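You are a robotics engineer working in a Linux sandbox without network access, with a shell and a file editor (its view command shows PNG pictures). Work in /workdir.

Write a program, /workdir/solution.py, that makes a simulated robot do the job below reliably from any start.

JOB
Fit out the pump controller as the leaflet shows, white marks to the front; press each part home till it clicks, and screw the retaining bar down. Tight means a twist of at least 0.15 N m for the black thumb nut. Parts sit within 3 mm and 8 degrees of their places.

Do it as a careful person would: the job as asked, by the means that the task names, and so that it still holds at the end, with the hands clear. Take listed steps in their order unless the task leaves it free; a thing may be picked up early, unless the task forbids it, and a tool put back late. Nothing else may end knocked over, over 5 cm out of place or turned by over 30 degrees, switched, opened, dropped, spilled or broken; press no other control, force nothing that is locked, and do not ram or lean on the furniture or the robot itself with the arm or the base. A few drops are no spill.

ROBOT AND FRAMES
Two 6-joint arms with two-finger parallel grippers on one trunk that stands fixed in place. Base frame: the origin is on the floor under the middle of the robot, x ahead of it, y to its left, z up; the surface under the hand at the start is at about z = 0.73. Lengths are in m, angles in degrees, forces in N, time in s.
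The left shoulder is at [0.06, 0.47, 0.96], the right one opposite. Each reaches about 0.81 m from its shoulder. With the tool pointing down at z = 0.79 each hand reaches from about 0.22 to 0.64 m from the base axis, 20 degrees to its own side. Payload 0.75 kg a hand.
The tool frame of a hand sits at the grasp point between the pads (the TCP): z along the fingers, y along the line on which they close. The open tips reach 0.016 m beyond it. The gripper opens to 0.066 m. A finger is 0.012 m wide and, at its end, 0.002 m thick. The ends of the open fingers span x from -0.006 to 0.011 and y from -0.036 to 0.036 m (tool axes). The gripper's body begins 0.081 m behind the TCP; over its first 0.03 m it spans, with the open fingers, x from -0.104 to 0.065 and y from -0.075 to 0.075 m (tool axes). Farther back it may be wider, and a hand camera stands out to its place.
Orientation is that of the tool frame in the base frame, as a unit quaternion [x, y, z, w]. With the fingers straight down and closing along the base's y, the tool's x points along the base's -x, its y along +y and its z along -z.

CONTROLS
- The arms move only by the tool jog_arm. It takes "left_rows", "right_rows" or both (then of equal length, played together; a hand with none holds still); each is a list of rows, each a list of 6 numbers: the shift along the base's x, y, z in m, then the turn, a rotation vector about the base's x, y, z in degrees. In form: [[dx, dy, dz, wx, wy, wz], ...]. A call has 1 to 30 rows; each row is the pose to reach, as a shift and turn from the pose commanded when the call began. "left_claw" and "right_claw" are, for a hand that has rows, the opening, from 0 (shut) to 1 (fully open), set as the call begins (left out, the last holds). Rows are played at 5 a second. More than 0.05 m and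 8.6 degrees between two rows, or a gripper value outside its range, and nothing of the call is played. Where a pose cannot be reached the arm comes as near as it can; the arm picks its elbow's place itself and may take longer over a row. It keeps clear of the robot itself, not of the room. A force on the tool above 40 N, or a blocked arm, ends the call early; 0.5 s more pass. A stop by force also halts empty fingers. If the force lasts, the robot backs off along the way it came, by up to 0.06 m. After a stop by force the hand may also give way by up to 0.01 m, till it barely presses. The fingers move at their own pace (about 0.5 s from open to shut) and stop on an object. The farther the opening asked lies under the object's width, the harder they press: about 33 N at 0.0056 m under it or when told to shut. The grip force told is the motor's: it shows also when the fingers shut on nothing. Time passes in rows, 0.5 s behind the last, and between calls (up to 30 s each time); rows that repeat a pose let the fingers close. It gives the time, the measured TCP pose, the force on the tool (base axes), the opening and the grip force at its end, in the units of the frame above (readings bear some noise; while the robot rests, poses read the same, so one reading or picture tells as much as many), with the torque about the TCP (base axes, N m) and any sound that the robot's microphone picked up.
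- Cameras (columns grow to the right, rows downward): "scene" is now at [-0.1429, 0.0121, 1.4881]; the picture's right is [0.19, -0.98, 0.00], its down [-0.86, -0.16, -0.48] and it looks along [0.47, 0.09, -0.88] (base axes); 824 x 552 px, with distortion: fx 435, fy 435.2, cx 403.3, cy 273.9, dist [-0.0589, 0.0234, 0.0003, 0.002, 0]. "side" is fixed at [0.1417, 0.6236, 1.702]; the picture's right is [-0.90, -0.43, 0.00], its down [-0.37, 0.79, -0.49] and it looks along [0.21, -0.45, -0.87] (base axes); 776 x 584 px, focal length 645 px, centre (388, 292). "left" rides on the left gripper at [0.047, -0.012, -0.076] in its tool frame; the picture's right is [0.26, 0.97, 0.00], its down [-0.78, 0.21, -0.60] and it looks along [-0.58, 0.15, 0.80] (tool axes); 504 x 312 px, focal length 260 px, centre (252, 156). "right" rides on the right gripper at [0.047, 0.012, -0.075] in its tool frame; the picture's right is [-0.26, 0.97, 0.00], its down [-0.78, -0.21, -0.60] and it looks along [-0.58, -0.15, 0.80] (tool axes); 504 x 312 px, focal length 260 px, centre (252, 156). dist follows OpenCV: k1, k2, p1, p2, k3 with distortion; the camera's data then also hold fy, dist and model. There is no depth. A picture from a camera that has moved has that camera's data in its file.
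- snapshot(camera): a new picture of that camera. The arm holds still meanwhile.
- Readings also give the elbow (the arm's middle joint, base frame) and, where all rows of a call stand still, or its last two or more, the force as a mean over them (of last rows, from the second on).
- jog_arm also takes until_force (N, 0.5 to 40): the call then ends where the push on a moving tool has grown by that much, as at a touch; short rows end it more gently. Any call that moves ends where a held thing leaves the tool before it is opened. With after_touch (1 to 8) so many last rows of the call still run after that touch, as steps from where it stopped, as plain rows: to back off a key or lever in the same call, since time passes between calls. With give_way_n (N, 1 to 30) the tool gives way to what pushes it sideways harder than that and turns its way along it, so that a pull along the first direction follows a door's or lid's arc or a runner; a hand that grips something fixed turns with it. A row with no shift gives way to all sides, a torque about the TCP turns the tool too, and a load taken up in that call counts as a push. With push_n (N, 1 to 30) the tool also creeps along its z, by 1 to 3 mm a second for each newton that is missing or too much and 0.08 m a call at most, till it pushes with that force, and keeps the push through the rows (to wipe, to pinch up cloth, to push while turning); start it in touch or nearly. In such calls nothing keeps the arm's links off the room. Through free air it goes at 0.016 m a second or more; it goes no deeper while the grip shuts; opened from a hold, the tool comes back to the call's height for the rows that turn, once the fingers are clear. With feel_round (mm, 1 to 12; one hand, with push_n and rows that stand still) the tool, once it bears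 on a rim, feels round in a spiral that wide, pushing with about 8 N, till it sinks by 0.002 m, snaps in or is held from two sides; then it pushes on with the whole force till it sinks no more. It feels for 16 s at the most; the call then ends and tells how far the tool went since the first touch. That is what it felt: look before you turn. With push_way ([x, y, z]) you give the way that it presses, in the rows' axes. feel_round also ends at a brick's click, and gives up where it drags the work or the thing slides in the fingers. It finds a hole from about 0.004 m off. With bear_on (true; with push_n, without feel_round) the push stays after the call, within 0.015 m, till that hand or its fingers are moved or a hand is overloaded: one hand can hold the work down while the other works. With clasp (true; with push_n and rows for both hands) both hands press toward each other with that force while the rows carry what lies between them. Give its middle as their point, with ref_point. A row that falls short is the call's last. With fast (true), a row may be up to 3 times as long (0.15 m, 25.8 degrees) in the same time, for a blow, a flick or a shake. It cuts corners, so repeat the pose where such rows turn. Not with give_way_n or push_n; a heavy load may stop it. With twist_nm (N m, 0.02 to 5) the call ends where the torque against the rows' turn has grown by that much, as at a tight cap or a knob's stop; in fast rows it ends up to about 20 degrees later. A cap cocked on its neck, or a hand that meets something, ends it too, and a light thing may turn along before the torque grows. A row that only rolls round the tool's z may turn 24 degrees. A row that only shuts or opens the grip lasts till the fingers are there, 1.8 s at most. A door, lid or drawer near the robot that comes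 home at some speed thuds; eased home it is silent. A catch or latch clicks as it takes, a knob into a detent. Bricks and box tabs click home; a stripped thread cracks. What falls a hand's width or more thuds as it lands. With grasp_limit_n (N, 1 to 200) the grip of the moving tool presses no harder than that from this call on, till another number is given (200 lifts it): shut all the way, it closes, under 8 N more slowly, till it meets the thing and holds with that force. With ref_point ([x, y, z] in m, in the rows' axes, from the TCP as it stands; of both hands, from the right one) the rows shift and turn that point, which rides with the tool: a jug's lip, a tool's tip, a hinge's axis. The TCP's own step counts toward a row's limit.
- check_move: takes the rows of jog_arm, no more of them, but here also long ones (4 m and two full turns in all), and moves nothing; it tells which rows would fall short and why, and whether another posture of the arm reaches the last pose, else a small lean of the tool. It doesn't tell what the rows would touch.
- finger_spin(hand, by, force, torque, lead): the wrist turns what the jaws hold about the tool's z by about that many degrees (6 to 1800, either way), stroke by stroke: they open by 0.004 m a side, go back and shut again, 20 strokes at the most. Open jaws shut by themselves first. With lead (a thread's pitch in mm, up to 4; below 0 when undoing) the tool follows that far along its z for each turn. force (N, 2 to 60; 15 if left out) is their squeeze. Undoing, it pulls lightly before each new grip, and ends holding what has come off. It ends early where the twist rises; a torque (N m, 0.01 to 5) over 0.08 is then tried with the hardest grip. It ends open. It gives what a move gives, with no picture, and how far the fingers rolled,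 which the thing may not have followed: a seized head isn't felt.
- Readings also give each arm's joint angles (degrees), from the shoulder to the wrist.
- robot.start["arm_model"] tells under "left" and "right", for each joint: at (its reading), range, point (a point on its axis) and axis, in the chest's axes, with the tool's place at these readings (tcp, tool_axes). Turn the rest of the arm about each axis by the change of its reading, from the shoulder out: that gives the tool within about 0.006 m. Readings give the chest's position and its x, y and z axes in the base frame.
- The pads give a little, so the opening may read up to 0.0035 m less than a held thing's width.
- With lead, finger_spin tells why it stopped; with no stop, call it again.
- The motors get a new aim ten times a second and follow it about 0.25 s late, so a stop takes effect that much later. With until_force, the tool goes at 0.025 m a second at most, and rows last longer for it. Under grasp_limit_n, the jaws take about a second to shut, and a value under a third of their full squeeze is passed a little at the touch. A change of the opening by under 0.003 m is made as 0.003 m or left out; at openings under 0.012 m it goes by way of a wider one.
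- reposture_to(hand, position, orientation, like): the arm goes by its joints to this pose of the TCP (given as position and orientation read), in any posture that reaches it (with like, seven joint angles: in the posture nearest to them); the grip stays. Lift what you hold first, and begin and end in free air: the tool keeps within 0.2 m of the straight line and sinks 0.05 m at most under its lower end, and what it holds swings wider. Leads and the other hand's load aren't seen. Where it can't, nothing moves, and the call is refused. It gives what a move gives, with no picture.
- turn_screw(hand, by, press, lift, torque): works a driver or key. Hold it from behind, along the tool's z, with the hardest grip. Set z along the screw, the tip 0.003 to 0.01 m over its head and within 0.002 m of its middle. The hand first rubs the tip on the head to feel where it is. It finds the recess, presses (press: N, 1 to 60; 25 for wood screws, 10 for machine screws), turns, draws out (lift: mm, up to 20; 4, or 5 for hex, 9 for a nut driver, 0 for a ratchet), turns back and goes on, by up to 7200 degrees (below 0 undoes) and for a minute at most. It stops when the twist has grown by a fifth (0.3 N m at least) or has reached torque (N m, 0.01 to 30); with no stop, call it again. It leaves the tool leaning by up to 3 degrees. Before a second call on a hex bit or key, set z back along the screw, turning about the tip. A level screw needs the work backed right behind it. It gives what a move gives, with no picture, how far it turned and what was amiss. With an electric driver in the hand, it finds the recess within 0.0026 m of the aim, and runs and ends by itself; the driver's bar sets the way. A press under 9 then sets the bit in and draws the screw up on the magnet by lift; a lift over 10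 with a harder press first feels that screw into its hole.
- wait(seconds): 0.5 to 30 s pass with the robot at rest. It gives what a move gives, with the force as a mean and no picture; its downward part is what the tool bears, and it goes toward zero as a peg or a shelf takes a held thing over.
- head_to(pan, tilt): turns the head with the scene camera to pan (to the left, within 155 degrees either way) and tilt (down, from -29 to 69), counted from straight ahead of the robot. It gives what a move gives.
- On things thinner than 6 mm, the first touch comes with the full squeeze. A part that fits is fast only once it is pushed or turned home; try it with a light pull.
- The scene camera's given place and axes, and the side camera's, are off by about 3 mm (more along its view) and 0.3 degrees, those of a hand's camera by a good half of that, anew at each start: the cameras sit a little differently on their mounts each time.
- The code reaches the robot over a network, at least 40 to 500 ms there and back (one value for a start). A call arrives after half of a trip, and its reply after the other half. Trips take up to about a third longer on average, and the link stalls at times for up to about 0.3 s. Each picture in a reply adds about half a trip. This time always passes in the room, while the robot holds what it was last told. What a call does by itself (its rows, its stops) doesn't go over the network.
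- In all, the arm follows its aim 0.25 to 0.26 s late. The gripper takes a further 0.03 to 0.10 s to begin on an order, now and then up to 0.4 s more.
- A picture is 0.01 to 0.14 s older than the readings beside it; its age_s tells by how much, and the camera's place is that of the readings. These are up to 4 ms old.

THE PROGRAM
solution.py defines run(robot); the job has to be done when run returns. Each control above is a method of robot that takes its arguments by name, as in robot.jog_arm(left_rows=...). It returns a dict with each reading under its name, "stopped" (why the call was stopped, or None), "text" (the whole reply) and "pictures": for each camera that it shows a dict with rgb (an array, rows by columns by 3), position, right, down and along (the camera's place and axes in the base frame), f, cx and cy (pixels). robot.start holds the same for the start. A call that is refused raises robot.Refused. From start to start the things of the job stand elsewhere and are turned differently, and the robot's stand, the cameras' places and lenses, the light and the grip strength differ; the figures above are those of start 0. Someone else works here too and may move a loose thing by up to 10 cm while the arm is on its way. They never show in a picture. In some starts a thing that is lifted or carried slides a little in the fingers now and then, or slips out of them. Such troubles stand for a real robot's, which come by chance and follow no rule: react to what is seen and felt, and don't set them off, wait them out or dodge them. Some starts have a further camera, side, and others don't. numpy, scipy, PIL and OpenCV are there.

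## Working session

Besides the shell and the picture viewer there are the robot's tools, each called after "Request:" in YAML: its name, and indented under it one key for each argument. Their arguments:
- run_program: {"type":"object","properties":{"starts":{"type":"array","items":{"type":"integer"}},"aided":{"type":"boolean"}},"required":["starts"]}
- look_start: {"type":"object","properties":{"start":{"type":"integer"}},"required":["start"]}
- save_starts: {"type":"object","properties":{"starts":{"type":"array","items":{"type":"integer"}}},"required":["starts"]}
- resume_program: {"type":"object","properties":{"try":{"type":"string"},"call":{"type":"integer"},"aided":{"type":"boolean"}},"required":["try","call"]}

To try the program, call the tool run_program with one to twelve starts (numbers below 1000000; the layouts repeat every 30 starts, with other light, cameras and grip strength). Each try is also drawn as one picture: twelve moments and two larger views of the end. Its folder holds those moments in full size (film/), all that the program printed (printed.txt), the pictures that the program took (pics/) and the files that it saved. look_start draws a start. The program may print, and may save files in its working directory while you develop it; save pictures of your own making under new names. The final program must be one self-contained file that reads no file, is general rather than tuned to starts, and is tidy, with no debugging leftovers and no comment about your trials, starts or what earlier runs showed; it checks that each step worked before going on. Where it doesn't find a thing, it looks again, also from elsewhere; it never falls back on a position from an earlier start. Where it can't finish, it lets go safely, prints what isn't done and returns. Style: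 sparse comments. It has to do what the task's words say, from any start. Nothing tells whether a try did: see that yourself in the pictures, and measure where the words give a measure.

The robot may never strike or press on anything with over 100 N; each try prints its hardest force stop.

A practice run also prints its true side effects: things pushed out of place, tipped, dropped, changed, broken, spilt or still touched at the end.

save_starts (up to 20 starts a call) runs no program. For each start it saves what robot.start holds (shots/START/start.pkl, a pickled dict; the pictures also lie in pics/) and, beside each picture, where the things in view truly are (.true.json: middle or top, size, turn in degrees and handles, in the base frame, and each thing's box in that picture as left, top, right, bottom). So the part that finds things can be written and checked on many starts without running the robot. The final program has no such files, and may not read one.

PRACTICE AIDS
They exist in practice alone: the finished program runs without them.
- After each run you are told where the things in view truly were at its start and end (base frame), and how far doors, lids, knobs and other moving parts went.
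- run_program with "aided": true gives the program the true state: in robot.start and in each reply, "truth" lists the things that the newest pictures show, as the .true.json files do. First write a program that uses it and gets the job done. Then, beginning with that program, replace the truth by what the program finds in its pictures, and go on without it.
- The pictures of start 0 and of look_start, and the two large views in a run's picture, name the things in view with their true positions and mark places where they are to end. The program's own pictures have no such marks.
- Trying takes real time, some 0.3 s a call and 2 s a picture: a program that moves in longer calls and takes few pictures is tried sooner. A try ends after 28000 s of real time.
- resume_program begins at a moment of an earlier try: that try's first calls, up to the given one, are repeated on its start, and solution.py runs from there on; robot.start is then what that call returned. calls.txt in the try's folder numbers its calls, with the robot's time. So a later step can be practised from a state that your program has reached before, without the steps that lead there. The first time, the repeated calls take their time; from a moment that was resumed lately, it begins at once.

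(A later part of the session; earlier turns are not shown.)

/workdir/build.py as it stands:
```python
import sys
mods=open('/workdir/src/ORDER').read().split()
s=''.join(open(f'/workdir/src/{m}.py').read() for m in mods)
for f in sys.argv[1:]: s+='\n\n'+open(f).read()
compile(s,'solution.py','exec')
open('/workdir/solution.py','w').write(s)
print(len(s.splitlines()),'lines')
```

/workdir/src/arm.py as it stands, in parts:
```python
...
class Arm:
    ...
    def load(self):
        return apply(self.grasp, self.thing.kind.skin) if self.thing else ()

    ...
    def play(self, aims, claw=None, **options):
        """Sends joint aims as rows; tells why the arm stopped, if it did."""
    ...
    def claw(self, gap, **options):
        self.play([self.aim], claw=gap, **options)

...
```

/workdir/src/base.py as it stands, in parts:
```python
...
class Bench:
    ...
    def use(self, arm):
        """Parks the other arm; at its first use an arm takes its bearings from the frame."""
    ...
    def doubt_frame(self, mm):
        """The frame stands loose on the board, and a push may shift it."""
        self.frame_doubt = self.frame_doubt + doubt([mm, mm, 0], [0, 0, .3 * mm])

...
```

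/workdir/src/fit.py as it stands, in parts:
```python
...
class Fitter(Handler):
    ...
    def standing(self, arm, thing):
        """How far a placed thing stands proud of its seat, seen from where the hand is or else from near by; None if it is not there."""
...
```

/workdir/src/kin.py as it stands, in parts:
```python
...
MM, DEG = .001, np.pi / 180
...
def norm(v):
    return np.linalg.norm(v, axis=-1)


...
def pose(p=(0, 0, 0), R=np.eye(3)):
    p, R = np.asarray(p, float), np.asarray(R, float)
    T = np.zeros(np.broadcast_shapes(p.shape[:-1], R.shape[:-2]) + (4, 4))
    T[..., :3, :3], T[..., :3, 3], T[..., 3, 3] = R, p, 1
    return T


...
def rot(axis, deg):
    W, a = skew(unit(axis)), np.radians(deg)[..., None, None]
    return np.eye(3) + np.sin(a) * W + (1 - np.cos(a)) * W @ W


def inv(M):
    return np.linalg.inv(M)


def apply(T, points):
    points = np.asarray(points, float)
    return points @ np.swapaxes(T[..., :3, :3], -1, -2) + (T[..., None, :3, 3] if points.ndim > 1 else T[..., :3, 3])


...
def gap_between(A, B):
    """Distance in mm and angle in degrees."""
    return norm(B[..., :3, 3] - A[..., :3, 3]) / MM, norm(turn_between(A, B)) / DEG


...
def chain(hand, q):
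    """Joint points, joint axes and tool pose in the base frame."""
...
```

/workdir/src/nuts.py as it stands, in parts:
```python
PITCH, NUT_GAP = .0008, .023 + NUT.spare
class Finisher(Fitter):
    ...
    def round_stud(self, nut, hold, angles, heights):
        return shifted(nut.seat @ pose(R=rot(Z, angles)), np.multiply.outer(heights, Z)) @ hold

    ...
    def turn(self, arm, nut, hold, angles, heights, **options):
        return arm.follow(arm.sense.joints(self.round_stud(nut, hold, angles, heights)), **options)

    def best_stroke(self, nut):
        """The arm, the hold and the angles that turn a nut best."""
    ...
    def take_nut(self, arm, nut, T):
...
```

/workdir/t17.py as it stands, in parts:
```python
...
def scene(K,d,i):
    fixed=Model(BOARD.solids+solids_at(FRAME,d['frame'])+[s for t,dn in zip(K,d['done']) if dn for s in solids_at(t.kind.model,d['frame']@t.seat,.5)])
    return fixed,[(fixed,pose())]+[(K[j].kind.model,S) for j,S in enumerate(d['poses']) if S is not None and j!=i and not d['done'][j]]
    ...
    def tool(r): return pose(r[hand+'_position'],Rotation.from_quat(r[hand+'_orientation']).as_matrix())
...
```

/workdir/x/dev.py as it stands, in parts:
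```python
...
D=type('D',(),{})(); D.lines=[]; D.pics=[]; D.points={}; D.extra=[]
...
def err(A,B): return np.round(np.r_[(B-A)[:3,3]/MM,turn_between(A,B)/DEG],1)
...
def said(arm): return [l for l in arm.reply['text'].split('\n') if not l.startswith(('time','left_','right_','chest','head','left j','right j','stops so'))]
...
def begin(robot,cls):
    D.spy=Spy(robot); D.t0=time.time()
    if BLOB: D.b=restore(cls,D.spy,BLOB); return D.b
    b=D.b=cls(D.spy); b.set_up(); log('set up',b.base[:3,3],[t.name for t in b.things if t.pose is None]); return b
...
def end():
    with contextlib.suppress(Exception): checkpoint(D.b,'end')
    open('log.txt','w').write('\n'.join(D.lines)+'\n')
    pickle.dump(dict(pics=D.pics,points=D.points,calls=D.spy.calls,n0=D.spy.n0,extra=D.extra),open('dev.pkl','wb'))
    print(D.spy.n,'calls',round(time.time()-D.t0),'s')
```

```bash
cd /workdir && ls x; cat blob.py; sed -n 60,143p src/kin.py; python blob.py 038_start28 | tail -8; python - <<'E'
import pickle
R=pickle.load(open('/workdir/runs/038_start28/dev.pkl','rb'))
print(R['calls'][701][1]); print(R['calls'][701][2]['text'])
E
```

```text
blob.py
collect.py
dev.py
drop.py
e1.py
e2.py
e3.py
e4.py
e5.py
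e6.py
e7.py
full.py
n.py
next.py
servo.py
spy.py
import pickle,sys,base64,zlib
R=pickle.load(open(f'runs/{sys.argv[1]}/dev.pkl','rb'))
if len(sys.argv)==2: print({n:p[0] for n,p in R['points'].items()})
else:
    open('x/blob.py','w').write('BLOB=%r\n'%base64.b64encode(zlib.compress(R['points'][int(sys.argv[2])][1])))
    print(R['points'][int(sys.argv[2])][0])
    return np.eye(3) + np.sin(a) * W + (1 - np.cos(a)) * W @ W


def inv(M):
    return np.linalg.inv(M)


def apply(T, points):
    points = np.asarray(points, float)
    return points @ np.swapaxes(T[..., :3, :3], -1, -2) + (T[..., None, :3, 3] if points.ndim > 1 else T[..., :3, 3])


def shifted(T, d):
    return pose(T[..., :3, 3] + d, T[..., :3, :3])


def adjoint(T):
    R = T[:3, :3]
    return np.block([[R, skew(T[:3, 3]) @ R], [np.zeros((3, 3)), R]])


def carried(T, spread):
    """A covariance of twists in T's own axes, in the axes that T is given in."""
    return adjoint(T) @ spread @ adjoint(T).T


def doubt(shift, turn):
    """The covariance of a twist from its deviations in mm and degrees."""
    return np.diag(np.r_[np.ones(3) * shift * MM, np.ones(3) * turn * DEG] ** 2)


def turn_between(A, B):
    return Rotation.from_matrix(B[..., :3, :3] @ np.swapaxes(A[..., :3, :3], -1, -2)).as_rotvec()


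def gap_between(A, B):
    """Distance in mm and angle in degrees."""
    return norm(B[..., :3, 3] - A[..., :3, 3]) / MM, norm(turn_between(A, B)) / DEG


def between(A, B, share):
    turned = screw(np.multiply.outer(share, np.r_[0, 0, 0, turn_between(A, B)]))[..., :3, :3] @ A[:3, :3]
    return pose(A[:3, 3] + np.multiply.outer(share, B[:3, 3] - A[:3, 3]), turned)


def grid(*axes):
    return [a.ravel() for a in np.meshgrid(*axes, indexing='ij')]


DOWN = np.diag([-1., 1, -1])
SHOULDER = {'left': np.array([.06, .47, .96]), 'right': np.array([.06, -.47, .96])}
SIGN = {'left': np.array([-1, 1, 1, -1, 1, -1]), 'right': np.ones(6)}
UPPER, FORE, HAND, CRANK = .3059, .3, .2, 11.31
LOWEST, HIGHEST = np.array([[-150, -98, 26, -168, 10, -168], [150, 68, 172, 168, 120, 168]]) * DEG
FLANGE = np.array([[0., 0, 1], [0, 1, 0], [-1, 0, 0]])


def chain(hand, q):
    """Joint points, joint axes and tool pose in the base frame."""
    d = np.moveaxis(q, -1, 0) / DEG
    R1 = rot(Z, d[0])
    elbow = SHOULDER[hand] + R1 @ rot(Y, d[1] + CRANK) @ Z * UPPER
    R3 = R1 @ rot(Y, d[1] + d[2] - 90)
    wrist = elbow + R3 @ X * FORE
    R5 = R3 @ rot(X, d[3]) @ rot(Y, d[4])
    points = np.stack(np.broadcast_arrays(SHOULDER[hand], SHOULDER[hand], elbow, wrist, wrist, wrist), -2)
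    axes = np.stack([R1 @ Z, R1 @ Y, R1 @ Y, R3 @ X, R5 @ Y, R5 @ X], -2)
    return points, axes, pose(wrist + R5 @ X * HAND, R5 @ rot(X, d[5]) @ FLANGE)


def solve(hand, T, least_bend=0):
    """Joint angles for a tool pose in the base frame; out of reach, the elbow is stretched."""
    w = T[..., :3, 3] - HAND * T[..., :3, 2] - SHOULDER[hand]
    yaw = np.arctan2(w[..., 1], w[..., 0])
    bend = np.arccos(np.clip((norm(w) ** 2 - UPPER ** 2 - FORE ** 2) / (2 * UPPER * FORE), -1, np.cos(least_bend * DEG)))
    lean = np.arctan2(norm(w[..., :2]), w[..., 2]) - np.arctan2(FORE * np.sin(bend), UPPER + FORE * np.cos(bend))
    M = np.swapaxes(rot(Z, yaw / DEG) @ rot(Y, (lean + bend) / DEG - 90), -1, -2) @ T[..., :3, :3] @ FLANGE.T
    return np.stack([yaw, lean - CRANK * DEG, bend + CRANK * DEG, np.arctan2(M[..., 1, 0], -M[..., 2, 0]),
                     np.arccos(np.clip(M[..., 0, 0], -1, 1)), np.arctan2(M[..., 0, 1], M[..., 0, 2])], -1)


def jacobian(hand, q):
    points, axes, T = chain(hand, q)
    return np.vstack([np.cross(axes, T[:3, 3] - points).T, axes.T])
{30: 'surveyed', 72: 'over green plug', 94: 'released', 95: 'done green plug', 120: 'over grey plug', 142: 'released', 143: 'done grey plug', 170: 'over rear relay', 193: 'released', 194: 'done rear relay', 219: 'over front relay', 243: 'released', 244: 'done front relay', 260: 'over supply module', 281: 'released', 282: 'done supply module', 295: 'over red card', 307: 'released', 308: 'done red card', 320: 'over yellow card', 339: 'released', 340: 'done yellow card', 353: 'over blue card', 382: 'released', 383: 'done blue card', 396: 'over black card', 413: 'released', 414: 'done black card', 426: 'over orange card', 442: 'released', 443: 'done orange card', 456: 'over retaining bar', 469: 'released', 470: 'done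 retaining bar', 480: 'over left thumb nut', 497: 'released', 580: 'done left thumb nut', 591: 'over right thumb nut', 610: 'released', 705: 'done right thumb nut', 706: 'end'}
{'left_rows': [[7.9e-05, 0.001259, -0.008596, 0.684168, 0.042198, -4.116474], [0.001599, 0.001914, -0.01439, 1.062448, 0.170654, -7.757587], [0.004268, 0.001394, -0.011946, 0.740387, -0.47062, -11.383648], [0.004108, 0.001905, -0.011967, 0.833603, -0.635891, -15.16129], [0.004368, 0.001988, -0.011961, 0.818459, -0.93202, -18.928316], [0.004632, 0.002054, -0.011953, 0.803273, -1.228147, -22.695335], [0.004898, 0.002105, -0.011943, 0.787749, -1.524194, -26.462355], [0.005165, 0.002148, -0.011933, 0.771824, -1.820217, -30.229372], [0.005165, 0.002148, -0.011933, 0.771824, -1.820217, -30.229372]], 'twist_nm': 0.22}
time: 1375.6
left_position: [0.4246, 0.0743, 0.8833]
left_orientation: [0.858, -0.512, 0.004, 0.032]
left_force: [-4.0, 5.2, 0.4]
left_ft_torque: [-0.17, -0.22, -0.05]
left_finger_gap: 0.0211
left_grip_force: 33.5
left_joint angles: [46.1, 40.6, 0.0, 62.3, 3.5, 75.7, 163.6]
left_elbow: [0.2268, 0.2969, 1.1489]
right_position: [0.2396, -0.567, 1.0825]
right_orientation: [0.009, 1.0, -0.026, 0.009]
right_force: [-0.4, 0.1, -0.6]
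right_ft_torque: [0.02, 0.03, -0.01]
right_finger_gap: 0.0659
right_grip_force: 0.1
right_joint angles: [-26.2, -30.7, 0.0, 114.3, -2.3, 94.2, -25.4]
right_elbow: [-0.0321, -0.4249, 1.2481]
left joints allow a turn about the tool's z of: [340.0, -10.0]
chest position: [0.0002, -0.0002, 0.96]
chest axes: [[1.0, 0.0, 0.0], [0.0, 1.0, 0.0], [0.0, 0.0, 1.0]]
head pan, tilt: [11.7, 62.2]
stopped in row 3 (left hand): the torque grew by the amount asked; the commanded pose is now the measured one
```

```bash
cd /workdir && cat > x/nut.py <<'E'
def true_nut(b,nut):
    if not D.spy.truth: return None
    c=apply(inv(b.base)@nut.seat,[0,0,.007])
    L=[t for t in D.spy.truth if 'nut' in t['name']]
    return min(L,key=lambda t:norm(np.array(t['middle'])-c)) if L else None
def t6(arm): return arm.torque@chain(arm.hand,arm.q)[2][:3,2]
def run(robot):
    b=begin(robot,Job); nut=b.things[12]
    arm,hold,angles=b.best_stroke(nut); b.use(arm)
    print(arm.hand,np.arccos(-hold[2,2])/DEG,angles[0],angles[-1])
    b.standing(arm,nut); print(true_nut(b,nut))
    b.take_nut(arm,nut,b.round_stud(nut,hold,angles[len(angles)//2],0))
    q0=arm.q.copy(); a0=arm.aim.copy(); d=0
    for step in [.5]*8+[1]*10+[-1]*16+[-3]*30+[1]*6+[3]*32:
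        d+=step
        arm.play([a0+np.eye(6)[5]*d*DEG]*2)
        t=true_nut(b,nut)
        print('%.1f %.1f t6 %.2f gap %.1f'%(d,(arm.q-q0)[5]/DEG,t6(arm),arm.gap/MM),t and (t.get('turn'),t['middle'][2]),said(arm) or '')
    arm.claw(NUT_GAP)
    end()
E
python blob.py 038_start28 705 && python build.py x/dev.py x/blob.py x/nut.py; python - <<'E'
import json,glob
f=sorted(glob.glob('/workdir/shots/*/pics/*scene.true.json')+glob.glob('/workdir/shots/*/*scene*.true.json'))[0]
d=json.load(open(f)); print(f); print([t for t in (d if isinstance(d,list) else d.get('things',d)) if 'nut' in str(t)][:1])
E
```

```text
done right thumb nut
2205 lines
/workdir/shots/0/pics/000_scene.true.json
[{'name': 'black thumb nut', 'centre': [0.254, -0.039, 0.747], 'size': [0.023, 0.023, 0.014], 'yaw': 102.0, 'tilt': 0, 'foot_top_z': [0.74, 0.754], 'box': [462, 278, 475, 291]}]
```

```bash
cd /workdir && sed -i "s/t\['middle'\]/t['centre']/g; s/t.get('turn')/t.get('yaw')/" x/nut.py && python build.py x/dev.py x/blob.py x/nut.py
```

```text
2205 lines
```

Request:
resume_program:
  try: "038_start28"
  call: 705
  aided: true

```text
start 28: the program ran to its end; ended at 1497 s after 110 calls; force stops 0; side effects: none; picture: runs/039_start28/film.png
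truly, at the start (base frame, m): retaining bar middle [0.287, 0.41, 0.756], turned -90.0 degrees; red plug-in card middle [0.417, 0.364, 0.793], turned -90.0 degrees; yellow plug-in card middle [0.417, 0.499, 0.793], turned -90.0 degrees; blue plug-in card middle [0.417, 0.411, 0.793], turned 90.0 degrees; black plug-in card middle [0.417, 0.319, 0.793], turned -90.0 degrees; orange plug-in card middle [0.417, 0.454, 0.793], turned -90.0 degrees; supply module middle [0.448, -0.374, 0.755], turned -93.0 degrees; amber relay middle [0.416, -0.111, 0.75], turned -114.0 degrees; amber relay middle [0.306, -0.156, 0.75], turned 77.0 degrees; green terminal plug middle [0.252, -0.053, 0.748], turned -156.0 degrees; grey terminal plug middle [0.248, -0.175, 0.748], turned -126.0 degrees; black thumb nut middle [0.247, 0.012, 0.747], turned 77.0 degrees; black thumb nut middle [0.335, -0.11, 0.747], turned -151.0 degrees; controller frame middle [0.392, 0.1, 0.807], turned -90.0 degrees; controller kit board middle [0.362, 0.1, 0.745], turned -90.0 degrees; controller leaflet middle [0.707, 0.328, 0.863], turned -90.0 degrees
truly, at the end (base frame, m): retaining bar middle [0.43, 0.165, 0.859], turned 90.0 degrees; red plug-in card middle [0.392, 0.228, 0.819], turned -90.0 degrees; yellow plug-in card middle [0.392, 0.196, 0.819], turned -90.0 degrees; blue plug-in card middle [0.392, 0.164, 0.819], turned -90.0 degrees; black plug-in card middle [0.392, 0.132, 0.819], turned -90.0 degrees; orange plug-in card middle [0.392, 0.1, 0.819], turned -90.0 degrees; supply module middle [0.42, 0.02, 0.798], turned -90.0 degrees; amber relay middle [0.392, -0.042, 0.788], turned -90.0 degrees; amber relay middle [0.444, -0.042, 0.788], turned -90.0 degrees; green terminal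 plug middle [0.337, 0.025, 0.779], turned -91.0 degrees; grey terminal plug middle [0.337, -0.035, 0.779], turned -90.0 degrees; black thumb nut middle [0.43, 0.072, 0.87], turned 58.0 degrees; black thumb nut middle [0.43, 0.256, 0.87], turned -161.0 degrees; controller frame middle [0.392, 0.1, 0.807], turned -90.0 degrees; controller kit board middle [0.362, 0.1, 0.745], turned -90.0 degrees; controller leaflet middle [0.707, 0.328, 0.863], turned -90.0 degrees
 20.7 (102.0, 0.87) 
-41.0 -40.4 t6 0.06 gap 20.7 (105.0, 0.87) 
-44.0 -43.6 t6 0.08 gap 20.7 (108.0, 0.87) 
-47.0 -46.7 t6 0.01 gap 20.7 (111.0, 0.87) 
-50.0 -49.6 t6 0.05 gap 20.7 (114.0, 0.87) 
-53.0 -52.6 t6 0.04 gap 20.7 (117.0, 0.87) 
-56.0 -55.6 t6 0.04 gap 20.7 (120.0, 0.87) 
-59.0 -58.6 t6 0.08 gap 20.7 (123.0, 0.87) 
-62.0 -61.6 t6 0.02 gap 20.7 (126.0, 0.87) 
-65.0 -64.7 t6 0.06 gap 20.7 (129.0, 0.87) 
-68.0 -67.6 t6 0.03 gap 20.7 (132.0, 0.87) 
-71.0 -70.5 t6 0.05 gap 20.7 (135.0, 0.87) 
-74.0 -73.7 t6 0.07 gap 20.7 (138.0, 0.87) 
-77.0 -76.5 t6 0.10 gap 20.7 (141.0, 0.87) 
-80.0 -79.4 t6 0.09 gap 20.7 (144.0, 0.87) 
-83.0 -82.5 t6 0.10 gap 20.7 (147.0, 0.87) 
-86.0 -85.4 t6 0.06 gap 20.7 (150.0, 0.87) 
-89.0 -88.5 t6 0.05 gap 20.7 (153.0, 0.87) 
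-92.0 -91.5 t6 0.08 gap 20.7 (156.0, 0.87) 
-91.0 -91.4 t6 -0.01 gap 20.7 (156.0, 0.87) 
-90.0 -90.5 t6 -0.05 gap 20.7 (155.0, 0.87) 
-89.0 -89.3 t6 -0.00 gap 20.7 (154.0, 0.87) 
-88.0 -88.1 t6 0.01 gap 20.7 (153.0, 0.87) 
-87.0 -87.6 t6 0.01 gap 20.7 (152.0, 0.87) 
-86.0 -86.3 t6 -0.02 gap 20.7 (151.0, 0.87) 
-83.0 -83.6 t6 -0.05 gap 20.7 (148.0, 0.87) 
-80.0 -80.5 t6 -0.03 gap 20.7 (145.0, 0.87) 
-77.0 -77.2 t6 0.01 gap 20.7 (142.0, 0.87) 
-74.0 -74.2 t6 -0.01 gap 20.7 (139.0, 0.87) 
-71.0 -71.4 t6 0.01 gap 20.7 (136.0, 0.87) 
-68.0 -68.2 t6 -0.04 gap 20.7 (133.0, 0.87) 
-65.0 -65.3 t6 -0.02 gap 20.7 (130.0, 0.87) 
-62.0 -62.5 t6 -0.09 gap 20.7 (127.0, 0.87) 
-59.0 -59.6 t6 -0.01 gap 20.7 (124.0, 0.87) 
-56.0 -56.6 t6 -0.07 gap 20.7 (121.0, 0.87) 
-53.0 -53.5 t6 -0.04 gap 20.7 (118.0, 0.87) 
-50.0 -50.5 t6 -0.04 gap 20.7 (115.0, 0.87) 
-47.0 -47.5 t6 -0.05 gap 20.7 (112.0, 0.87) 
-44.0 -44.6 t6 -0.06 gap 20.7 (109.0, 0.87) 
-41.0 -41.5 t6 -0.07 gap 20.7 (106.0, 0.87) 
-38.0 -38.4 t6 -0.04 gap 20.7 (103.0, 0.87) 
-35.0 -35.3 t6 -0.03 gap 20.7 (100.0, 0.87) 
-32.0 -32.3 t6 -0.06 gap 20.7 (97.0, 0.87) 
-29.0 -29.5 t6 -0.10 gap 20.7 (94.0, 0.87) 
-26.0 -26.3 t6 -0.04 gap 20.7 (91.0, 0.87) 
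-23.0 -23.3 t6 -0.08 gap 20.7 (88.0, 0.87) 
-20.0 -20.6 t6 -0.14 gap 20.7 (85.0, 0.87) 
-17.0 -17.9 t6 -0.12 gap 20.7 (83.0, 0.87) 
-14.0 -14.7 t6 -0.16 gap 20.7 (79.0, 0.87) 
-11.0 -12.4 t6 -0.18 gap 20.7 (77.0, 0.87) 
-8.0 -9.3 t6 -0.16 gap 20.7 (74.0, 0.87) 
-5.0 -6.6 t6 -0.25 gap 20.7 (71.0, 0.87) 
-2.0 -3.7 t6 -0.31 gap 20.7 (69.0, 0.87) 
1.0 -1.3 t6 -0.29 gap 20.7 (66.0, 0.87) 
4.0 2.0 t6 -0.29 gap 20.7 (63.0, 0.87) 
7.0 4.3 t6 -0.39 gap 20.7 (61.0, 0.87) 
10.0 7.2 t6 -0.40 gap 20.7 (58.0, 0.87) 
815 calls 375 s
```

```bash
cd /workdir && head -52 runs/039_start28/printed.txt | cut -c1-120
```

```text
left 0.0 120.0 -210.0
{'name': 'black thumb nut', 'centre': [0.43, 0.072, 0.87], 'size': [0.023, 0.023, 0.014], 'yaw': 55.0, 'tilt': 0, 'foot_
0.5 0.0 t6 -0.08 gap 21.7 (55.0, 0.87) 
1.0 0.1 t6 -0.12 gap 21.7 (55.0, 0.87) 
1.5 0.5 t6 -0.15 gap 21.7 (55.0, 0.87) 
2.0 1.1 t6 -0.14 gap 21.7 (55.0, 0.87) 
2.5 1.8 t6 -0.11 gap 21.5 (55.0, 0.87) 
3.0 2.0 t6 -0.16 gap 21.5 (55.0, 0.87) 
3.5 2.8 t6 -0.08 gap 21.5 (55.0, 0.87) 
4.0 3.1 t6 -0.09 gap 21.5 (55.0, 0.87) 
5.0 4.2 t6 -0.10 gap 21.3 (55.0, 0.87) 
6.0 5.6 t6 -0.04 gap 21.1 (55.0, 0.87) 
7.0 6.4 t6 -0.11 gap 21.1 (55.0, 0.87) 
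8.0 7.0 t6 -0.19 gap 21.1 (55.0, 0.87) 
9.0 7.8 t6 -0.18 gap 20.9 (55.0, 0.87) 
10.0 8.4 t6 -0.20 gap 20.9 (55.0, 0.87) 
11.0 9.2 t6 -0.28 gap 20.7 (55.0, 0.87) 
12.0 9.8 t6 -0.28 gap 20.7 (54.0, 0.87) 
13.0 10.6 t6 -0.38 gap 20.7 (54.0, 0.87) 
14.0 11.2 t6 -0.44 gap 20.7 (54.0, 0.87) 
13.0 11.5 t6 -0.21 gap 20.7 (54.0, 0.87) 
12.0 11.5 t6 -0.11 gap 20.7 (54.0, 0.87) 
11.0 11.5 t6 0.06 gap 20.7 (54.0, 0.87) 
10.0 11.3 t6 0.20 gap 20.7 (54.0, 0.87) 
9.0 10.9 t6 0.24 gap 20.7 (54.0, 0.87) 
8.0 10.2 t6 0.35 gap 20.7 (54.0, 0.87) 
7.0 9.5 t6 0.36 gap 20.7 (55.0, 0.87) 
6.0 8.4 t6 0.37 gap 20.7 (56.0, 0.87) 
5.0 7.4 t6 0.34 gap 20.7 (57.0, 0.87) 
4.0 6.4 t6 0.34 gap 20.7 (58.0, 0.87) 
3.0 5.3 t6 0.31 gap 20.7 (59.0, 0.87) 
2.0 4.1 t6 0.30 gap 20.7 (60.0, 0.87) 
1.0 3.2 t6 0.30 gap 20.7 (61.0, 0.87) 
0.0 1.9 t6 0.29 gap 20.7 (62.0, 0.87) 
-1.0 0.7 t6 0.32 gap 20.7 (63.0, 0.87) 
-2.0 -0.0 t6 0.30 gap 20.7 (64.0, 0.87) 
-5.0 -3.4 t6 0.25 gap 20.7 (67.0, 0.87) 
-8.0 -6.9 t6 0.19 gap 20.7 (71.0, 0.87) 
-11.0 -9.7 t6 0.20 gap 20.7 (74.0, 0.87) 
-14.0 -12.8 t6 0.15 gap 20.7 (77.0, 0.87) 
-17.0 -16.3 t6 0.09 gap 20.7 (80.0, 0.87) 
-20.0 -19.4 t6 0.10 gap 20.7 (83.0, 0.87) 
-23.0 -22.5 t6 0.07 gap 20.7 (87.0, 0.87) 
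-26.0 -25.3 t6 0.05 gap 20.7 (89.0, 0.87) 
-29.0 -28.7 t6 0.07 gap 20.7 (93.0, 0.87) 
-32.0 -31.6 t6 0.06 gap 20.7 (96.0, 0.87) 
-35.0 -34.6 t6 0.07 gap 20.7 (99.0, 0.87) 
-38.0 -37.6 t6 0.06 gap 20.7 (102.0, 0.87) 
-41.0 -40.4 t6 0.06 gap 20.7 (105.0, 0.87) 
-44.0 -43.6 t6 0.08 gap 20.7 (108.0, 0.87) 
-47.0 -46.7 t6 0.01 gap 20.7 (111.0, 0.87) 
-50.0 -49.6 t6 0.05 gap 20.7 (114.0, 0.87) 
```

```bash
cd /workdir && sed -i "s/for step in .*:/for step in [3]*3+[1.5]*40:/" x/nut.py && python build.py x/dev.py x/blob.py x/nut.py
```

```text
2205 lines
```

Request:
resume_program:
  try: "038_start28"
  call: 705
  aided: true

```text
start 28: the program ran to its end; ended at 1438 s after 51 calls; force stops 0; side effects: none; picture: runs/040_start28/film.png
truly, at the start (base frame, m): retaining bar middle [0.287, 0.41, 0.756], turned -90.0 degrees; red plug-in card middle [0.417, 0.364, 0.793], turned -90.0 degrees; yellow plug-in card middle [0.417, 0.499, 0.793], turned -90.0 degrees; blue plug-in card middle [0.417, 0.411, 0.793], turned 90.0 degrees; black plug-in card middle [0.417, 0.319, 0.793], turned -90.0 degrees; orange plug-in card middle [0.417, 0.454, 0.793], turned -90.0 degrees; supply module middle [0.448, -0.374, 0.755], turned -93.0 degrees; amber relay middle [0.416, -0.111, 0.75], turned -114.0 degrees; amber relay middle [0.306, -0.156, 0.75], turned 77.0 degrees; green terminal plug middle [0.252, -0.053, 0.748], turned -156.0 degrees; grey terminal plug middle [0.248, -0.175, 0.748], turned -126.0 degrees; black thumb nut middle [0.247, 0.012, 0.747], turned 77.0 degrees; black thumb nut middle [0.335, -0.11, 0.747], turned -151.0 degrees; controller frame middle [0.392, 0.1, 0.807], turned -90.0 degrees; controller kit board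 middle [0.362, 0.1, 0.745], turned -90.0 degrees; controller leaflet middle [0.707, 0.328, 0.863], turned -90.0 degrees
truly, at the end (base frame, m): retaining bar middle [0.43, 0.165, 0.859], turned 90.0 degrees; red plug-in card middle [0.392, 0.228, 0.819], turned -90.0 degrees; yellow plug-in card middle [0.392, 0.196, 0.819], turned -90.0 degrees; blue plug-in card middle [0.392, 0.164, 0.819], turned -90.0 degrees; black plug-in card middle [0.392, 0.132, 0.819], turned -90.0 degrees; orange plug-in card middle [0.392, 0.1, 0.819], turned -90.0 degrees; supply module middle [0.42, 0.02, 0.798], turned -90.0 degrees; amber relay middle [0.391, -0.042, 0.788], turned -90.0 degrees; amber relay middle [0.443, -0.042, 0.788], turned -90.0 degrees; green terminal plug middle [0.337, 0.026, 0.779], turned -91.0 degrees; grey terminal plug middle [0.336, -0.035, 0.779], turned -90.0 degrees; black thumb nut middle [0.43, 0.072, 0.87], turned 35.0 degrees; black thumb nut middle [0.43, 0.256, 0.87], turned -161.0 degrees; controller frame middle [0.392, 0.1, 0.807], turned -90.0 degrees; controller kit board middle [0.362, 0.1, 0.745], turned -90.0 degrees; controller leaflet middle [0.707, 0.328, 0.863], turned -90.0 degrees
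left 0.0 120.0 -210.0
{'name': 'black thumb nut', 'centre': [0.43, 0.072, 0.87], 'size': [0.023, 0.023, 0.014], 'yaw': 55.0, 'tilt': 0, 'foot_top_z': [0.863, 0.877]}
3.0 2.2 t6 -0.13 gap 21.5 (55.0, 0.87) 
6.0 5.6 t6 -0.05 gap 21.1 (55.0, 0.87) 
9.0 7.4 t6 -0.20 gap 20.9 (55.0, 0.87) 
10.5 8.5 t6 -0.30 gap 20.7 (55.0, 0.87) 
12.0 9.6 t6 -0.37 gap 20.7 (55.0, 0.87) 
13.5 10.6 t6 -0.39 gap 20.7 (54.0, 0.87) 
15.0 11.8 t6 -0.44 gap 20.7 (53.0, 0.87) 
16.5 13.2 t6 -0.46 gap 20.9 (53.0, 0.87) 
18.0 14.8 t6 -0.50 gap 20.9 (51.0, 0.87) 
19.5 15.8 t6 -0.50 gap 20.9 (51.0, 0.87) 
21.0 17.3 t6 -0.55 gap 20.9 (49.0, 0.87) 
22.5 18.9 t6 -0.50 gap 20.9 (48.0, 0.87) 
24.0 20.1 t6 -0.59 gap 20.9 (47.0, 0.87) 
25.5 21.6 t6 -0.54 gap 21.1 (45.0, 0.87) 
27.0 23.2 t6 -0.58 gap 21.1 (44.0, 0.87) 
28.5 24.5 t6 -0.63 gap 21.1 (43.0, 0.87) 
30.0 25.9 t6 -0.63 gap 21.1 (42.0, 0.87) 
31.5 27.1 t6 -0.61 gap 21.1 (41.0, 0.87) 
33.0 29.0 t6 -0.59 gap 21.3 (40.0, 0.87) 
34.5 30.6 t6 -0.60 gap 21.3 (40.0, 0.87) 
36.0 32.3 t6 -0.58 gap 21.5 (39.0, 0.87) 
37.5 33.9 t6 -0.49 gap 21.7 (39.0, 0.87) 
39.0 35.3 t6 -0.58 gap 21.7 (38.0, 0.87) 
40.5 36.7 t6 -0.54 gap 21.9 (38.0, 0.87) 
42.0 38.4 t6 -0.51 gap 21.9 (38.0, 0.87) 
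43.5 40.4 t6 -0.46 gap 22.0 (37.0, 0.87) 
45.0 41.6 t6 -0.49 gap 22.0 (37.0, 0.87) 
46.5 43.4 t6 -0.44 gap 22.0 (37.0, 0.87) 
48.0 45.2 t6 -0.39 gap 22.2 (36.0, 0.87) 
49.5 46.7 t6 -0.39 gap 22.2 (36.0, 0.87) 
51.0 48.4 t6 -0.41 gap 22.2 (36.0, 0.87) 
52.5 50.1 t6 -0.33 gap 22.2 (36.0, 0.87) 
54.0 51.8 t6 -0.36 gap 22.2 (35.0, 0.87) 
55.5 53.4 t6 -0.28 gap 22.2 (35.0, 0.87) 
57.0 55.1 t6 -0.23 gap 22.2 (35.0, 0.87) 
58.5 56.3 t6 -0.29 gap 22.2 (35.0, 0.87) 
60.0 58.2 t6 -0.24 gap 22.0 (35.0, 0.87) 
61.5 59.9 t6 -0.20 gap 22.0 (35.0, 0.87) 
63.0 61.7 t6 -0.20 gap 21.9 (35.0, 0.87) 
64.5 63.0 t6 -0.21 gap 21.9 (35.0, 0.87) 
66.0 65.0 t6 -0.15 gap 21.7 (35.0, 0.87) 
67.5 66.5 t6 -0.14 gap 21.5 (35.0, 0.87) 
69.0 68.1 t6 -0.11 gap 21.3 (35.0, 0.87) 
756 calls 167 s
```

```bash
cd /workdir && cat > x/nut2.py <<'E'
def true_nut(b,nut):
    if not D.spy.truth: return None
    c=apply(inv(b.base)@nut.seat,[0,0,.007])
    L=[t for t in D.spy.truth if 'nut' in t['name']]
    return min(L,key=lambda t:norm(np.array(t['centre'])-c))['yaw'] if L else None
def t6(arm): return arm.torque@chain(arm.hand,arm.q)[2][:3,2]
def run(robot):
    b=begin(robot,Job); nut=b.things[12]
    arm,hold,angles=b.best_stroke(nut); b.use(arm)
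    print(arm.hand,np.arccos(-hold[2,2])/DEG,angles[0],angles[-1])
    height=b.standing(arm,nut)
    for k in range(44):
        if k: height=b.standing(arm,nut)
        b.take_nut(arm,nut,b.round_stud(nut,hold,angles[0],height)); y0=true_nut(b,nut); g0=arm.gap; s0=(t6(arm),arm.torque[2])
        run=angles[:8]; heights=np.maximum(height+PITCH*(run-run[0])/360,0)-.5*MM
        lim=[.3,None][k%2]
        stopped=b.turn(arm,nut,hold,run,heights,turn=4,**({'twist_nm':lim} if lim else {}))
        now=np.argmin(gap_between(b.round_stud(nut,hold,run,0),arm.tool)[1])
        e=err(nut.seat@pose(R=rot(Z,run[0])),arm.tool@inv(hold))
        print('h%.1f'%(height/MM),lim,'STOP' if stopped else '-','hand %.0f nut %.0f'%(-e[5],(y0-true_nut(b,nut)+180)%360-180),'gap %.1f>%.1f'%(g0/MM,arm.gap/MM),'t6 %.2f>%.2f tz %.2f>%.2f'%(s0[0],t6(arm),s0[1],arm.torque[2]),arm.force.round().astype(int),((arm.aim-arm.q)/DEG).round(1),[s for s in said(arm) if 'heard' in s] or '')
        arm.claw(NUT_GAP); b.doubt_frame(1)
        b.turn(arm,nut,hold,run[now::-1],heights[now]+MM,turn=8)
    end()
E
python blob.py 038_start66 1604 && python build.py x/dev.py x/blob.py x/nut2.py
```

```text
done right thumb nut
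2208 lines
```

Request:
resume_program:
  try: "038_start66"
  call: 1604
  aided: true

```text
start 66: the program ran to its end; ended at 2992 s after 316 calls; force stops 0; side effects: none; picture: runs/041_start66/film.png
truly, at the start (base frame, m): retaining bar middle [0.487, 0.31, 0.756], turned -90.0 degrees; red plug-in card middle [0.617, 0.264, 0.793], turned -90.0 degrees; yellow plug-in card middle [0.617, 0.399, 0.793], turned -90.0 degrees; blue plug-in card middle [0.617, 0.311, 0.793], turned 90.0 degrees; black plug-in card middle [0.617, 0.219, 0.793], turned -90.0 degrees; orange plug-in card middle [0.617, 0.354, 0.793], turned -90.0 degrees; supply module middle [0.725, -0.41, 0.76], turned 16.0 degrees; amber relay middle [0.5, -0.226, 0.75], turned 20.0 degrees; amber relay middle [0.61, -0.287, 0.75], turned 85.0 degrees; green terminal plug middle [0.551, -0.354, 0.748], turned 168.0 degrees; grey terminal plug middle [0.487, -0.297, 0.748], turned -66.0 degrees; black thumb nut middle [0.508, -0.354, 0.747], turned -101.0 degrees; black thumb nut middle [0.467, -0.06, 0.747], turned 96.0 degrees; controller kit board middle [0.562, 0.0, 0.745], turned -90.0 degrees; controller frame middle [0.592, 0.0, 0.807], turned -90.0 degrees
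truly, at the end (base frame, m): retaining bar middle [0.629, 0.06, 0.859], turned -90.0 degrees; red plug-in card middle [0.59, 0.124, 0.819], turned -90.0 degrees; yellow plug-in card middle [0.59, 0.092, 0.819], turned -90.0 degrees; blue plug-in card middle [0.59, 0.06, 0.819], turned -90.0 degrees; black plug-in card middle [0.59, 0.028, 0.819], turned -90.0 degrees; orange plug-in card middle [0.59, -0.004, 0.819], turned -90.0 degrees; supply module middle [0.618, -0.084, 0.798], turned -90.0 degrees; amber relay middle [0.642, -0.146, 0.787], turned -90.0 degrees; amber relay middle [0.59, -0.147, 0.787], turned -90.0 degrees; green terminal plug middle [0.535, -0.079, 0.779], turned -90.0 degrees; grey terminal plug middle [0.535, -0.14, 0.78], turned -90.0 degrees; black thumb nut middle [0.629, 0.152, 0.87], turned -123.0 degrees; black thumb nut middle [0.628, -0.032, 0.87], turned 24.0 degrees; controller frame middle [0.59, -0.004, 0.807], turned -90.0 degrees; controller kit board middle [0.561, 0.0, 0.745], turned -90.0 degrees; controller leaflet middle [0.907, 0.228, 0.863], turned -90.0 degrees
.2 t6 0.06>0.06 tz -0.13>0.23 [ 9  4 -8] [ 0.3 -2.6  0.   0.8 -0.6 -0.5] 
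h0.0 0.3 - hand 30 nut 31 gap 22.3>22.3 t6 -0.06>0.04 tz 0.11>0.12 [12  8 -9] [ 0.2 -2.6  0.3  1.4 -0.2 -0.9] 
h0.0 None - hand 30 nut 29 gap 22.0>22.0 t6 -0.04>-0.10 tz -0.19>0.25 [ 9  5 -6] [ 0.3 -2.5 -0.1 -0.5 -0.4  1. ] 
h0.0 0.3 - hand 30 nut 29 gap 20.9>20.9 t6 0.12>-0.11 tz -0.12>0.24 [ 9  4 -1] [ 0.2 -2.4  0.   0.7 -0.3  0.1] 
h0.0 None - hand 30 nut 3 gap 22.3>20.9 t6 -0.05>-0.13 tz 0.25>0.58 [11  5 -2] [ 0.2 -2.6  0.2  1.8 -0.3 -0.9] 
h0.0 0.3 - hand 30 nut 2 gap 22.0>20.9 t6 -0.08>0.01 tz 0.06>0.16 [ 6  2 -7] [ 0.4 -2.6 -0.  -0.3 -0.7  0.9] 
h0.0 None - hand 30 nut 0 gap 22.0>20.9 t6 0.13>-0.09 tz -0.21>0.35 [15  9 -9] [ 0.3 -2.6 -0.1 -1.4 -0.2  1.8] 
h0.0 0.3 - hand 30 nut 1 gap 22.0>20.9 t6 0.06>0.02 tz 0.14>0.30 [11  7 -2] [ 0.2 -2.3  0.1  1.3 -0.1 -0.8] 
h0.0 None - hand 30 nut 1 gap 22.0>20.9 t6 -0.06>0.04 tz 0.28>0.34 [10  6 -8] [ 0.3 -2.6  0.2 -0.3 -0.4  0.5] 
h0.2 0.3 STOP hand 2 nut 0 gap 22.0>22.0 t6 0.13>0.18 tz -0.07>-0.36 [-12  -6   0] [0. 0. 0. 0. 0. 0.] 
h0.0 None - hand 30 nut 16 gap 22.0>22.3 t6 -0.08>-0.14 tz 0.21>0.34 [ 9  5 -6] [ 0.2 -2.4  0.2  2.  -0.4 -1.3] 
h0.0 0.3 STOP hand 9 nut 0 gap 21.2>20.9 t6 0.10>0.04 tz 0.03>-0.27 [-7 -2  0] [0. 0. 0. 0. 0. 0.] 
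h0.0 None - hand 30 nut 17 gap 21.2>21.6 t6 0.11>-0.01 tz 0.05>0.33 [11  5 -8] [ 0.2 -2.5 -0.1  0.  -0.3  0.6] 
h0.1 0.3 STOP hand 25 nut 1 gap 22.3>20.9 t6 -0.10>0.01 tz 0.17>-0.25 [-1  3  0] [0. 0. 0. 0. 0. 0.] 
h0.0 None - hand 30 nut 0 gap 22.3>21.2 t6 0.07>-0.14 tz -0.05>0.43 [8 4 0] [ 0.3 -2.1  0.2  0.9 -0.6  0.3] 
h0.8 0.3 STOP hand 24 nut 0 gap 22.3>20.9 t6 0.05>-0.00 tz -0.19>-0.33 [-1  2 -1] [0. 0. 0. 0. 0. 0.] 
h0.0 None - hand 30 nut 5 gap 22.3>20.9 t6 0.03>-0.15 tz 0.10>0.36 [ 7  2 -5] [ 0.3 -2.5 -0.  -0.6 -0.4  1.3] 
h0.0 0.3 - hand 30 nut 1 gap 22.3>20.9 t6 -0.09>-0.20 tz 0.11>0.32 [10  6 -5] [ 0.2 -2.4  0.2  0.9 -0.3  0.3] 
h0.3 None - hand 30 nut 0 gap 22.3>20.9 t6 0.04>-0.05 tz 0.19>0.43 [15  9 -7] [ 0.1 -2.5  0.4  1.2 -0.2 -0.4] 
h0.0 0.3 - hand 30 nut 2 gap 22.0>20.9 t6 -0.02>-0.02 tz 0.22>0.26 [11  6 -8] [ 0.2 -2.3  0.   0.3 -0.2  0.3] 
h0.2 None - hand 30 nut 0 gap 22.0>20.9 t6 0.01>0.04 tz 0.19>0.35 [12  5 -6] [ 0.2 -2.4  0.4  1.  -0.3 -0.4] 
h0.4 0.3 - hand 30 nut 1 gap 22.0>20.9 t6 -0.02>-0.05 tz -0.24>0.39 [ 9  5 -6] [ 0.2 -2.3  0.   0.  -0.3  0.6] 
h0.0 None - hand 30 nut 0 gap 22.0>20.9 t6 -0.03>0.03 tz 0.26>0.23 [9 4 1] [ 0.2 -2.3  0.1  1.2 -0.3 -0.7] 
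1920 calls 1077 s
```

```bash
cd /workdir && head -24 runs/041_start66/printed.txt | cut -c1-140; grep -n "turned" runs/041_start66/log.txt | head -3
```

```text
right 59.99999999999999 78.0 48.0
h1.3 0.3 - hand 30 nut 30 gap 22.3>22.3 t6 0.07>-0.01 tz 0.12>0.17 [17 10 -2] [ 0.2 -2.6  0.6  1.5 -0.2 -1.7] 
h1.5 None - hand 30 nut 30 gap 20.9>20.9 t6 0.14>0.11 tz 0.04>0.13 [15  8 -2] [ 0.1 -2.2  0.4  0.9 -0.1 -0.7] 
h1.3 0.3 - hand 30 nut 30 gap 22.0>22.0 t6 -0.07>-0.09 tz 0.20>0.17 [14  9 -7] [ 0.3 -2.5  0.2 -1.7 -0.3  2.1] 
h1.2 None - hand 30 nut 30 gap 22.3>22.3 t6 0.05>0.11 tz -0.19>0.14 [ 14   9 -10] [ 0.2 -2.6  0.1  0.8 -0.2 -0.7] 
h1.3 0.3 - hand 30 nut 28 gap 21.2>20.9 t6 -0.07>-0.05 tz 0.14>0.23 [13  7 -8] [ 0.2 -2.6  0.1 -0.3 -0.1  0.3] 
h1.0 None - hand 30 nut 31 gap 21.6>21.6 t6 -0.00>-0.02 tz 0.10>0.17 [ 16  10 -11] [ 0.2 -2.7  0.2  0.5 -0.  -0.1] 
h1.0 0.3 - hand 30 nut 30 gap 22.3>22.3 t6 0.01>-0.01 tz 0.17>0.13 [5 2 1] [ 0.4 -2.2 -0.1  0.9 -0.7 -0.4] 
h1.0 None - hand 30 nut 28 gap 21.2>21.2 t6 -0.02>0.00 tz -0.08>0.19 [ 6  2 -6] [ 0.3 -2.6  0.4  0.5 -0.4 -0.2] 
h1.0 0.3 - hand 30 nut 31 gap 21.2>21.2 t6 0.01>0.03 tz -0.05>0.17 [11  5 -7] [ 0.3 -2.5  0.3  0.7 -0.5 -0.3] 
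h0.8 None - hand 30 nut 30 gap 22.3>22.3 t6 -0.04>-0.10 tz 0.20>0.14 [11  6 -7] [ 0.3 -2.4  0.3  0.  -0.4  0.5] 
h0.7 0.3 - hand 30 nut 29 gap 21.6>21.6 t6 0.11>0.00 tz 0.04>0.15 [8 3 0] [ 0.3 -2.4  0.2  0.3 -0.7  0.4] 
h0.8 None - hand 30 nut 31 gap 21.2>21.2 t6 -0.04>-0.01 tz 0.21>0.10 [14  9 -4] [ 0.2 -2.6 -0.  -1.5  0.   2.1] 
h0.6 0.3 - hand 30 nut 30 gap 22.3>22.3 t6 0.07>0.03 tz 0.18>0.13 [15  9 -9] [ 0.2 -2.5 -0.1 -1.4  0.2  1.6] 
h0.6 None - hand 30 nut 30 gap 22.0>22.0 t6 0.09>-0.13 tz -0.15>0.20 [14  8 -1] [ 0.1 -2.3  0.6  1.8 -0.  -1.5] 
h0.5 0.3 - hand 30 nut 30 gap 20.9>20.9 t6 -0.01>0.00 tz -0.05>0.19 [ 14   9 -10] [ 0.1 -2.6 -0.  -0.8  0.1  0.9] 
h0.4 None - hand 30 nut 31 gap 22.0>22.0 t6 -0.03>-0.07 tz 0.17>0.17 [16 10 -5] [ 0.2 -2.5  0.2 -0.  -0.4  0.5] 
h0.4 0.3 - hand 30 nut 30 gap 22.3>22.3 t6 0.03>0.02 tz -0.05>0.17 [ 17  11 -11] [ 0.2 -2.7  0.5  1.5 -0.4 -1.3] 
h0.3 None - hand 30 nut 29 gap 21.2>21.2 t6 -0.04>0.03 tz -0.06>0.15 [14  9 -2] [ 0.1 -2.3 -0.  -0.3  0.1  0.7] 
h0.2 0.3 - hand 30 nut 34 gap 21.6>21.2 t6 0.01>-0.00 tz -0.03>0.14 [14  8 -4] [ 0.3 -2.6  0.1  0.1 -0.5  0.5] 
h0.1 None - hand 30 nut 30 gap 22.3>22.3 t6 -0.06>0.05 tz -0.09>0.14 [10  6 -8] [ 0.3 -2.5 -0.  -0.1 -0.5  0.3] 
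h0.2 0.3 - hand 30 nut 29 gap 21.6>21.6 t6 -0.04>-0.05 tz 0.02>0.22 [10  6 -7] [ 0.2 -2.5 -0.1 -1.4 -0.3  1.8] 
h0.0 None - hand 30 nut 31 gap 21.2>21.2 t6 0.06>0.06 tz -0.13>0.23 [ 9  4 -8] [ 0.3 -2.6  0.   0.8 -0.6 -0.5] 
h0.0 0.3 - hand 30 nut 31 gap 22.3>22.3 t6 -0.06>0.04 tz 0.11>0.12 [12  8 -9] [ 0.2 -2.6  0.3  1.4 -0.2 -0.9] 
4:1612   28   turned 0.30 78.00 [ 1.  -0.6  1.2  0.1  0.1 47.5] [17.  10.1 -2.1] tw 0.03 22.30 33.10 
9:1628   81   turned 0.30 78.00 [ 1.8 -0.   3.8 -0.1 -0.7 48. ] [14.3  8.8 -7. ] tw 0.17 22.00 33.10 
14:1641  125   turned 0.30 78.00 [ 1.  -0.3  1.1  0.  -0.2 47.7] [13.   7.  -8.2] tw 0.11 20.90 33.10 
```

```bash
cd /workdir && cat > x/nut3.py <<'E'
def true_nut(b,nut):
    if not D.spy.truth: return None
    c=apply(inv(b.base)@nut.seat,[0,0,.007])
    L=[t for t in D.spy.truth if 'nut' in t['name']]
    return min(L,key=lambda t:norm(np.array(t['centre'])-c))['yaw'] if L else None
def t6(arm): return arm.torque@chain(arm.hand,arm.q)[2][:3,2]
def run(robot):
    b=begin(robot,Job); nut=b.things[12]
    arm,hold,angles=b.best_stroke(nut); b.use(arm)
    print(arm.hand,np.arccos(-hold[2,2])/DEG,angles[0],angles[-1])
    b.standing(arm,nut)
    def stroke(run):
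        b.take_nut(arm,nut,b.round_stud(nut,hold,run[0],0)); out=['%d/%.1f'%(true_nut(b,nut),arm.gap/MM)]
        for a in run[1:]:
            b.turn(arm,nut,hold,np.array([a]),np.zeros(1)-.5*MM,turn=4)
            out.append('%d/%.1f/%.2f'%(true_nut(b,nut),arm.gap/MM,arm.torque[2]))
        print('cw ' if run[0]>run[-1] else 'ccw',' '.join(out))
        arm.claw(NUT_GAP); b.turn(arm,nut,hold,run[::-1],MM+0*run,turn=8); b.doubt_frame(1); b.standing(arm,nut)
    y0=true_nut(b,nut)
    for k in range(8):
        stroke(angles[::-1])
        if true_nut(b,nut)>y0+110: break
    for k in range(9): stroke(angles)
    end()
E
python blob.py 041_start66; python blob.py 041_start66 1920 && python build.py x/dev.py x/blob.py x/nut3.py
```

```text
{1920: 'end'}
end
2209 lines
```

Request:
resume_program:
  try: "041_start66"
  call: 1920
  aided: true

```text
start 66: the program ran to its end; ended at 3231 s after 177 calls; force stops 0; side effects: none; picture: runs/042_start66/film.png
truly, at the start (base frame, m): retaining bar middle [0.487, 0.31, 0.756], turned -90.0 degrees; red plug-in card middle [0.617, 0.264, 0.793], turned -90.0 degrees; yellow plug-in card middle [0.617, 0.399, 0.793], turned -90.0 degrees; blue plug-in card middle [0.617, 0.311, 0.793], turned 90.0 degrees; black plug-in card middle [0.617, 0.219, 0.793], turned -90.0 degrees; orange plug-in card middle [0.617, 0.354, 0.793], turned -90.0 degrees; supply module middle [0.725, -0.41, 0.76], turned 16.0 degrees; amber relay middle [0.5, -0.226, 0.75], turned 20.0 degrees; amber relay middle [0.61, -0.287, 0.75], turned 85.0 degrees; green terminal plug middle [0.551, -0.354, 0.748], turned 168.0 degrees; grey terminal plug middle [0.487, -0.297, 0.748], turned -66.0 degrees; black thumb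 nut middle [0.508, -0.354, 0.747], turned -101.0 degrees; black thumb nut middle [0.467, -0.06, 0.747], turned 96.0 degrees; controller kit board middle [0.562, 0.0, 0.745], turned -90.0 degrees; controller frame middle [0.592, 0.0, 0.807], turned -90.0 degrees
truly, at the end (base frame, m): retaining bar middle [0.629, 0.06, 0.859], turned -90.0 degrees; red plug-in card middle [0.59, 0.123, 0.819], turned -90.0 degrees; yellow plug-in card middle [0.59, 0.091, 0.819], turned -90.0 degrees; blue plug-in card middle [0.59, 0.059, 0.819], turned -90.0 degrees; black plug-in card middle [0.59, 0.027, 0.819], turned -90.0 degrees; orange plug-in card middle [0.59, -0.005, 0.819], turned -90.0 degrees; supply module middle [0.618, -0.085, 0.798], turned -90.0 degrees; amber relay middle [0.642, -0.147, 0.787], turned -90.0 degrees; amber relay middle [0.59, -0.147, 0.787], turned -90.0 degrees; green terminal plug middle [0.535, -0.08, 0.779], turned -90.0 degrees; grey terminal plug middle [0.535, -0.14, 0.78], turned -90.0 degrees; black thumb nut middle [0.629, 0.151, 0.87], turned -122.0 degrees; black thumb nut middle [0.628, -0.033, 0.87], turned 30.0 degrees; controller frame middle [0.59, -0.005, 0.807], turned -90.0 degrees; controller kit board middle [0.561, 0.0, 0.745], turned -90.0 degrees; controller leaflet middle [0.907, 0.228, 0.863], turned -90.0 degrees
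right 54.99999999999999 258.0 228.0
ccw 24/20.9 29/20.9/-0.11 35/20.9/-0.15 40/20.9/-0.68 40/21.6/-0.40 41/22.0/-0.36
ccw 41/22.0 41/21.6/-0.17 41/20.9/-0.26 42/20.9/-0.24 42/21.2/-0.43 43/22.0/-0.31
ccw 43/22.3 48/22.3/-0.26 51/22.0/-0.35 51/21.6/-0.23 51/20.9/-0.26 52/20.9/-0.29
ccw 52/22.3 57/22.3/-0.23 63/22.3/-0.25 63/22.3/-0.28 63/22.0/-0.30 64/21.6/-0.09
ccw 64/21.2 69/21.2/-0.56 75/21.6/-0.39 80/21.6/-0.32 87/21.6/-0.24 93/21.6/-0.24
ccw 93/22.3 99/22.3/-0.15 104/22.3/-0.11 110/22.3/-0.22 116/22.3/-0.20 122/22.3/-0.12
ccw 120/21.2 126/21.2/-0.08 132/21.2/-0.11 138/21.2/-0.15 144/21.2/-0.14 149/20.9/-0.10
cw  149/21.2 142/20.9/0.19 136/20.9/0.18 130/21.2/0.49 123/21.2/0.55 116/20.9/0.25
cw  115/22.0 108/22.0/0.20 103/22.0/0.28 96/22.0/0.25 90/22.0/0.26 85/22.0/0.21
cw  85/22.0 85/21.6/0.31 85/20.9/0.23 81/20.9/0.28 76/20.9/0.35 72/20.9/0.51
cw  72/22.3 71/22.3/0.34 71/22.3/0.39 71/22.0/0.21 71/21.2/0.22 71/20.9/0.28
cw  71/22.0 70/22.3/0.35 70/22.3/0.35 70/22.0/0.28 70/21.2/0.20 68/20.9/0.11
cw  68/22.0 68/22.3/0.39 68/22.3/0.32 67/22.0/0.22 64/22.0/0.46 64/21.2/0.05
cw  64/21.6 64/22.0/0.35 64/22.3/0.36 63/22.3/0.27 58/22.3/0.20 58/22.0/0.31
cw  58/20.9 58/21.6/0.36 57/22.0/0.40 56/22.3/0.25 51/22.3/0.54 50/22.3/0.35
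cw  50/21.2 50/20.9/0.57 49/21.2/0.30 42/21.2/0.34 37/21.2/0.23 30/21.2/0.26
2097 calls 693 s
```

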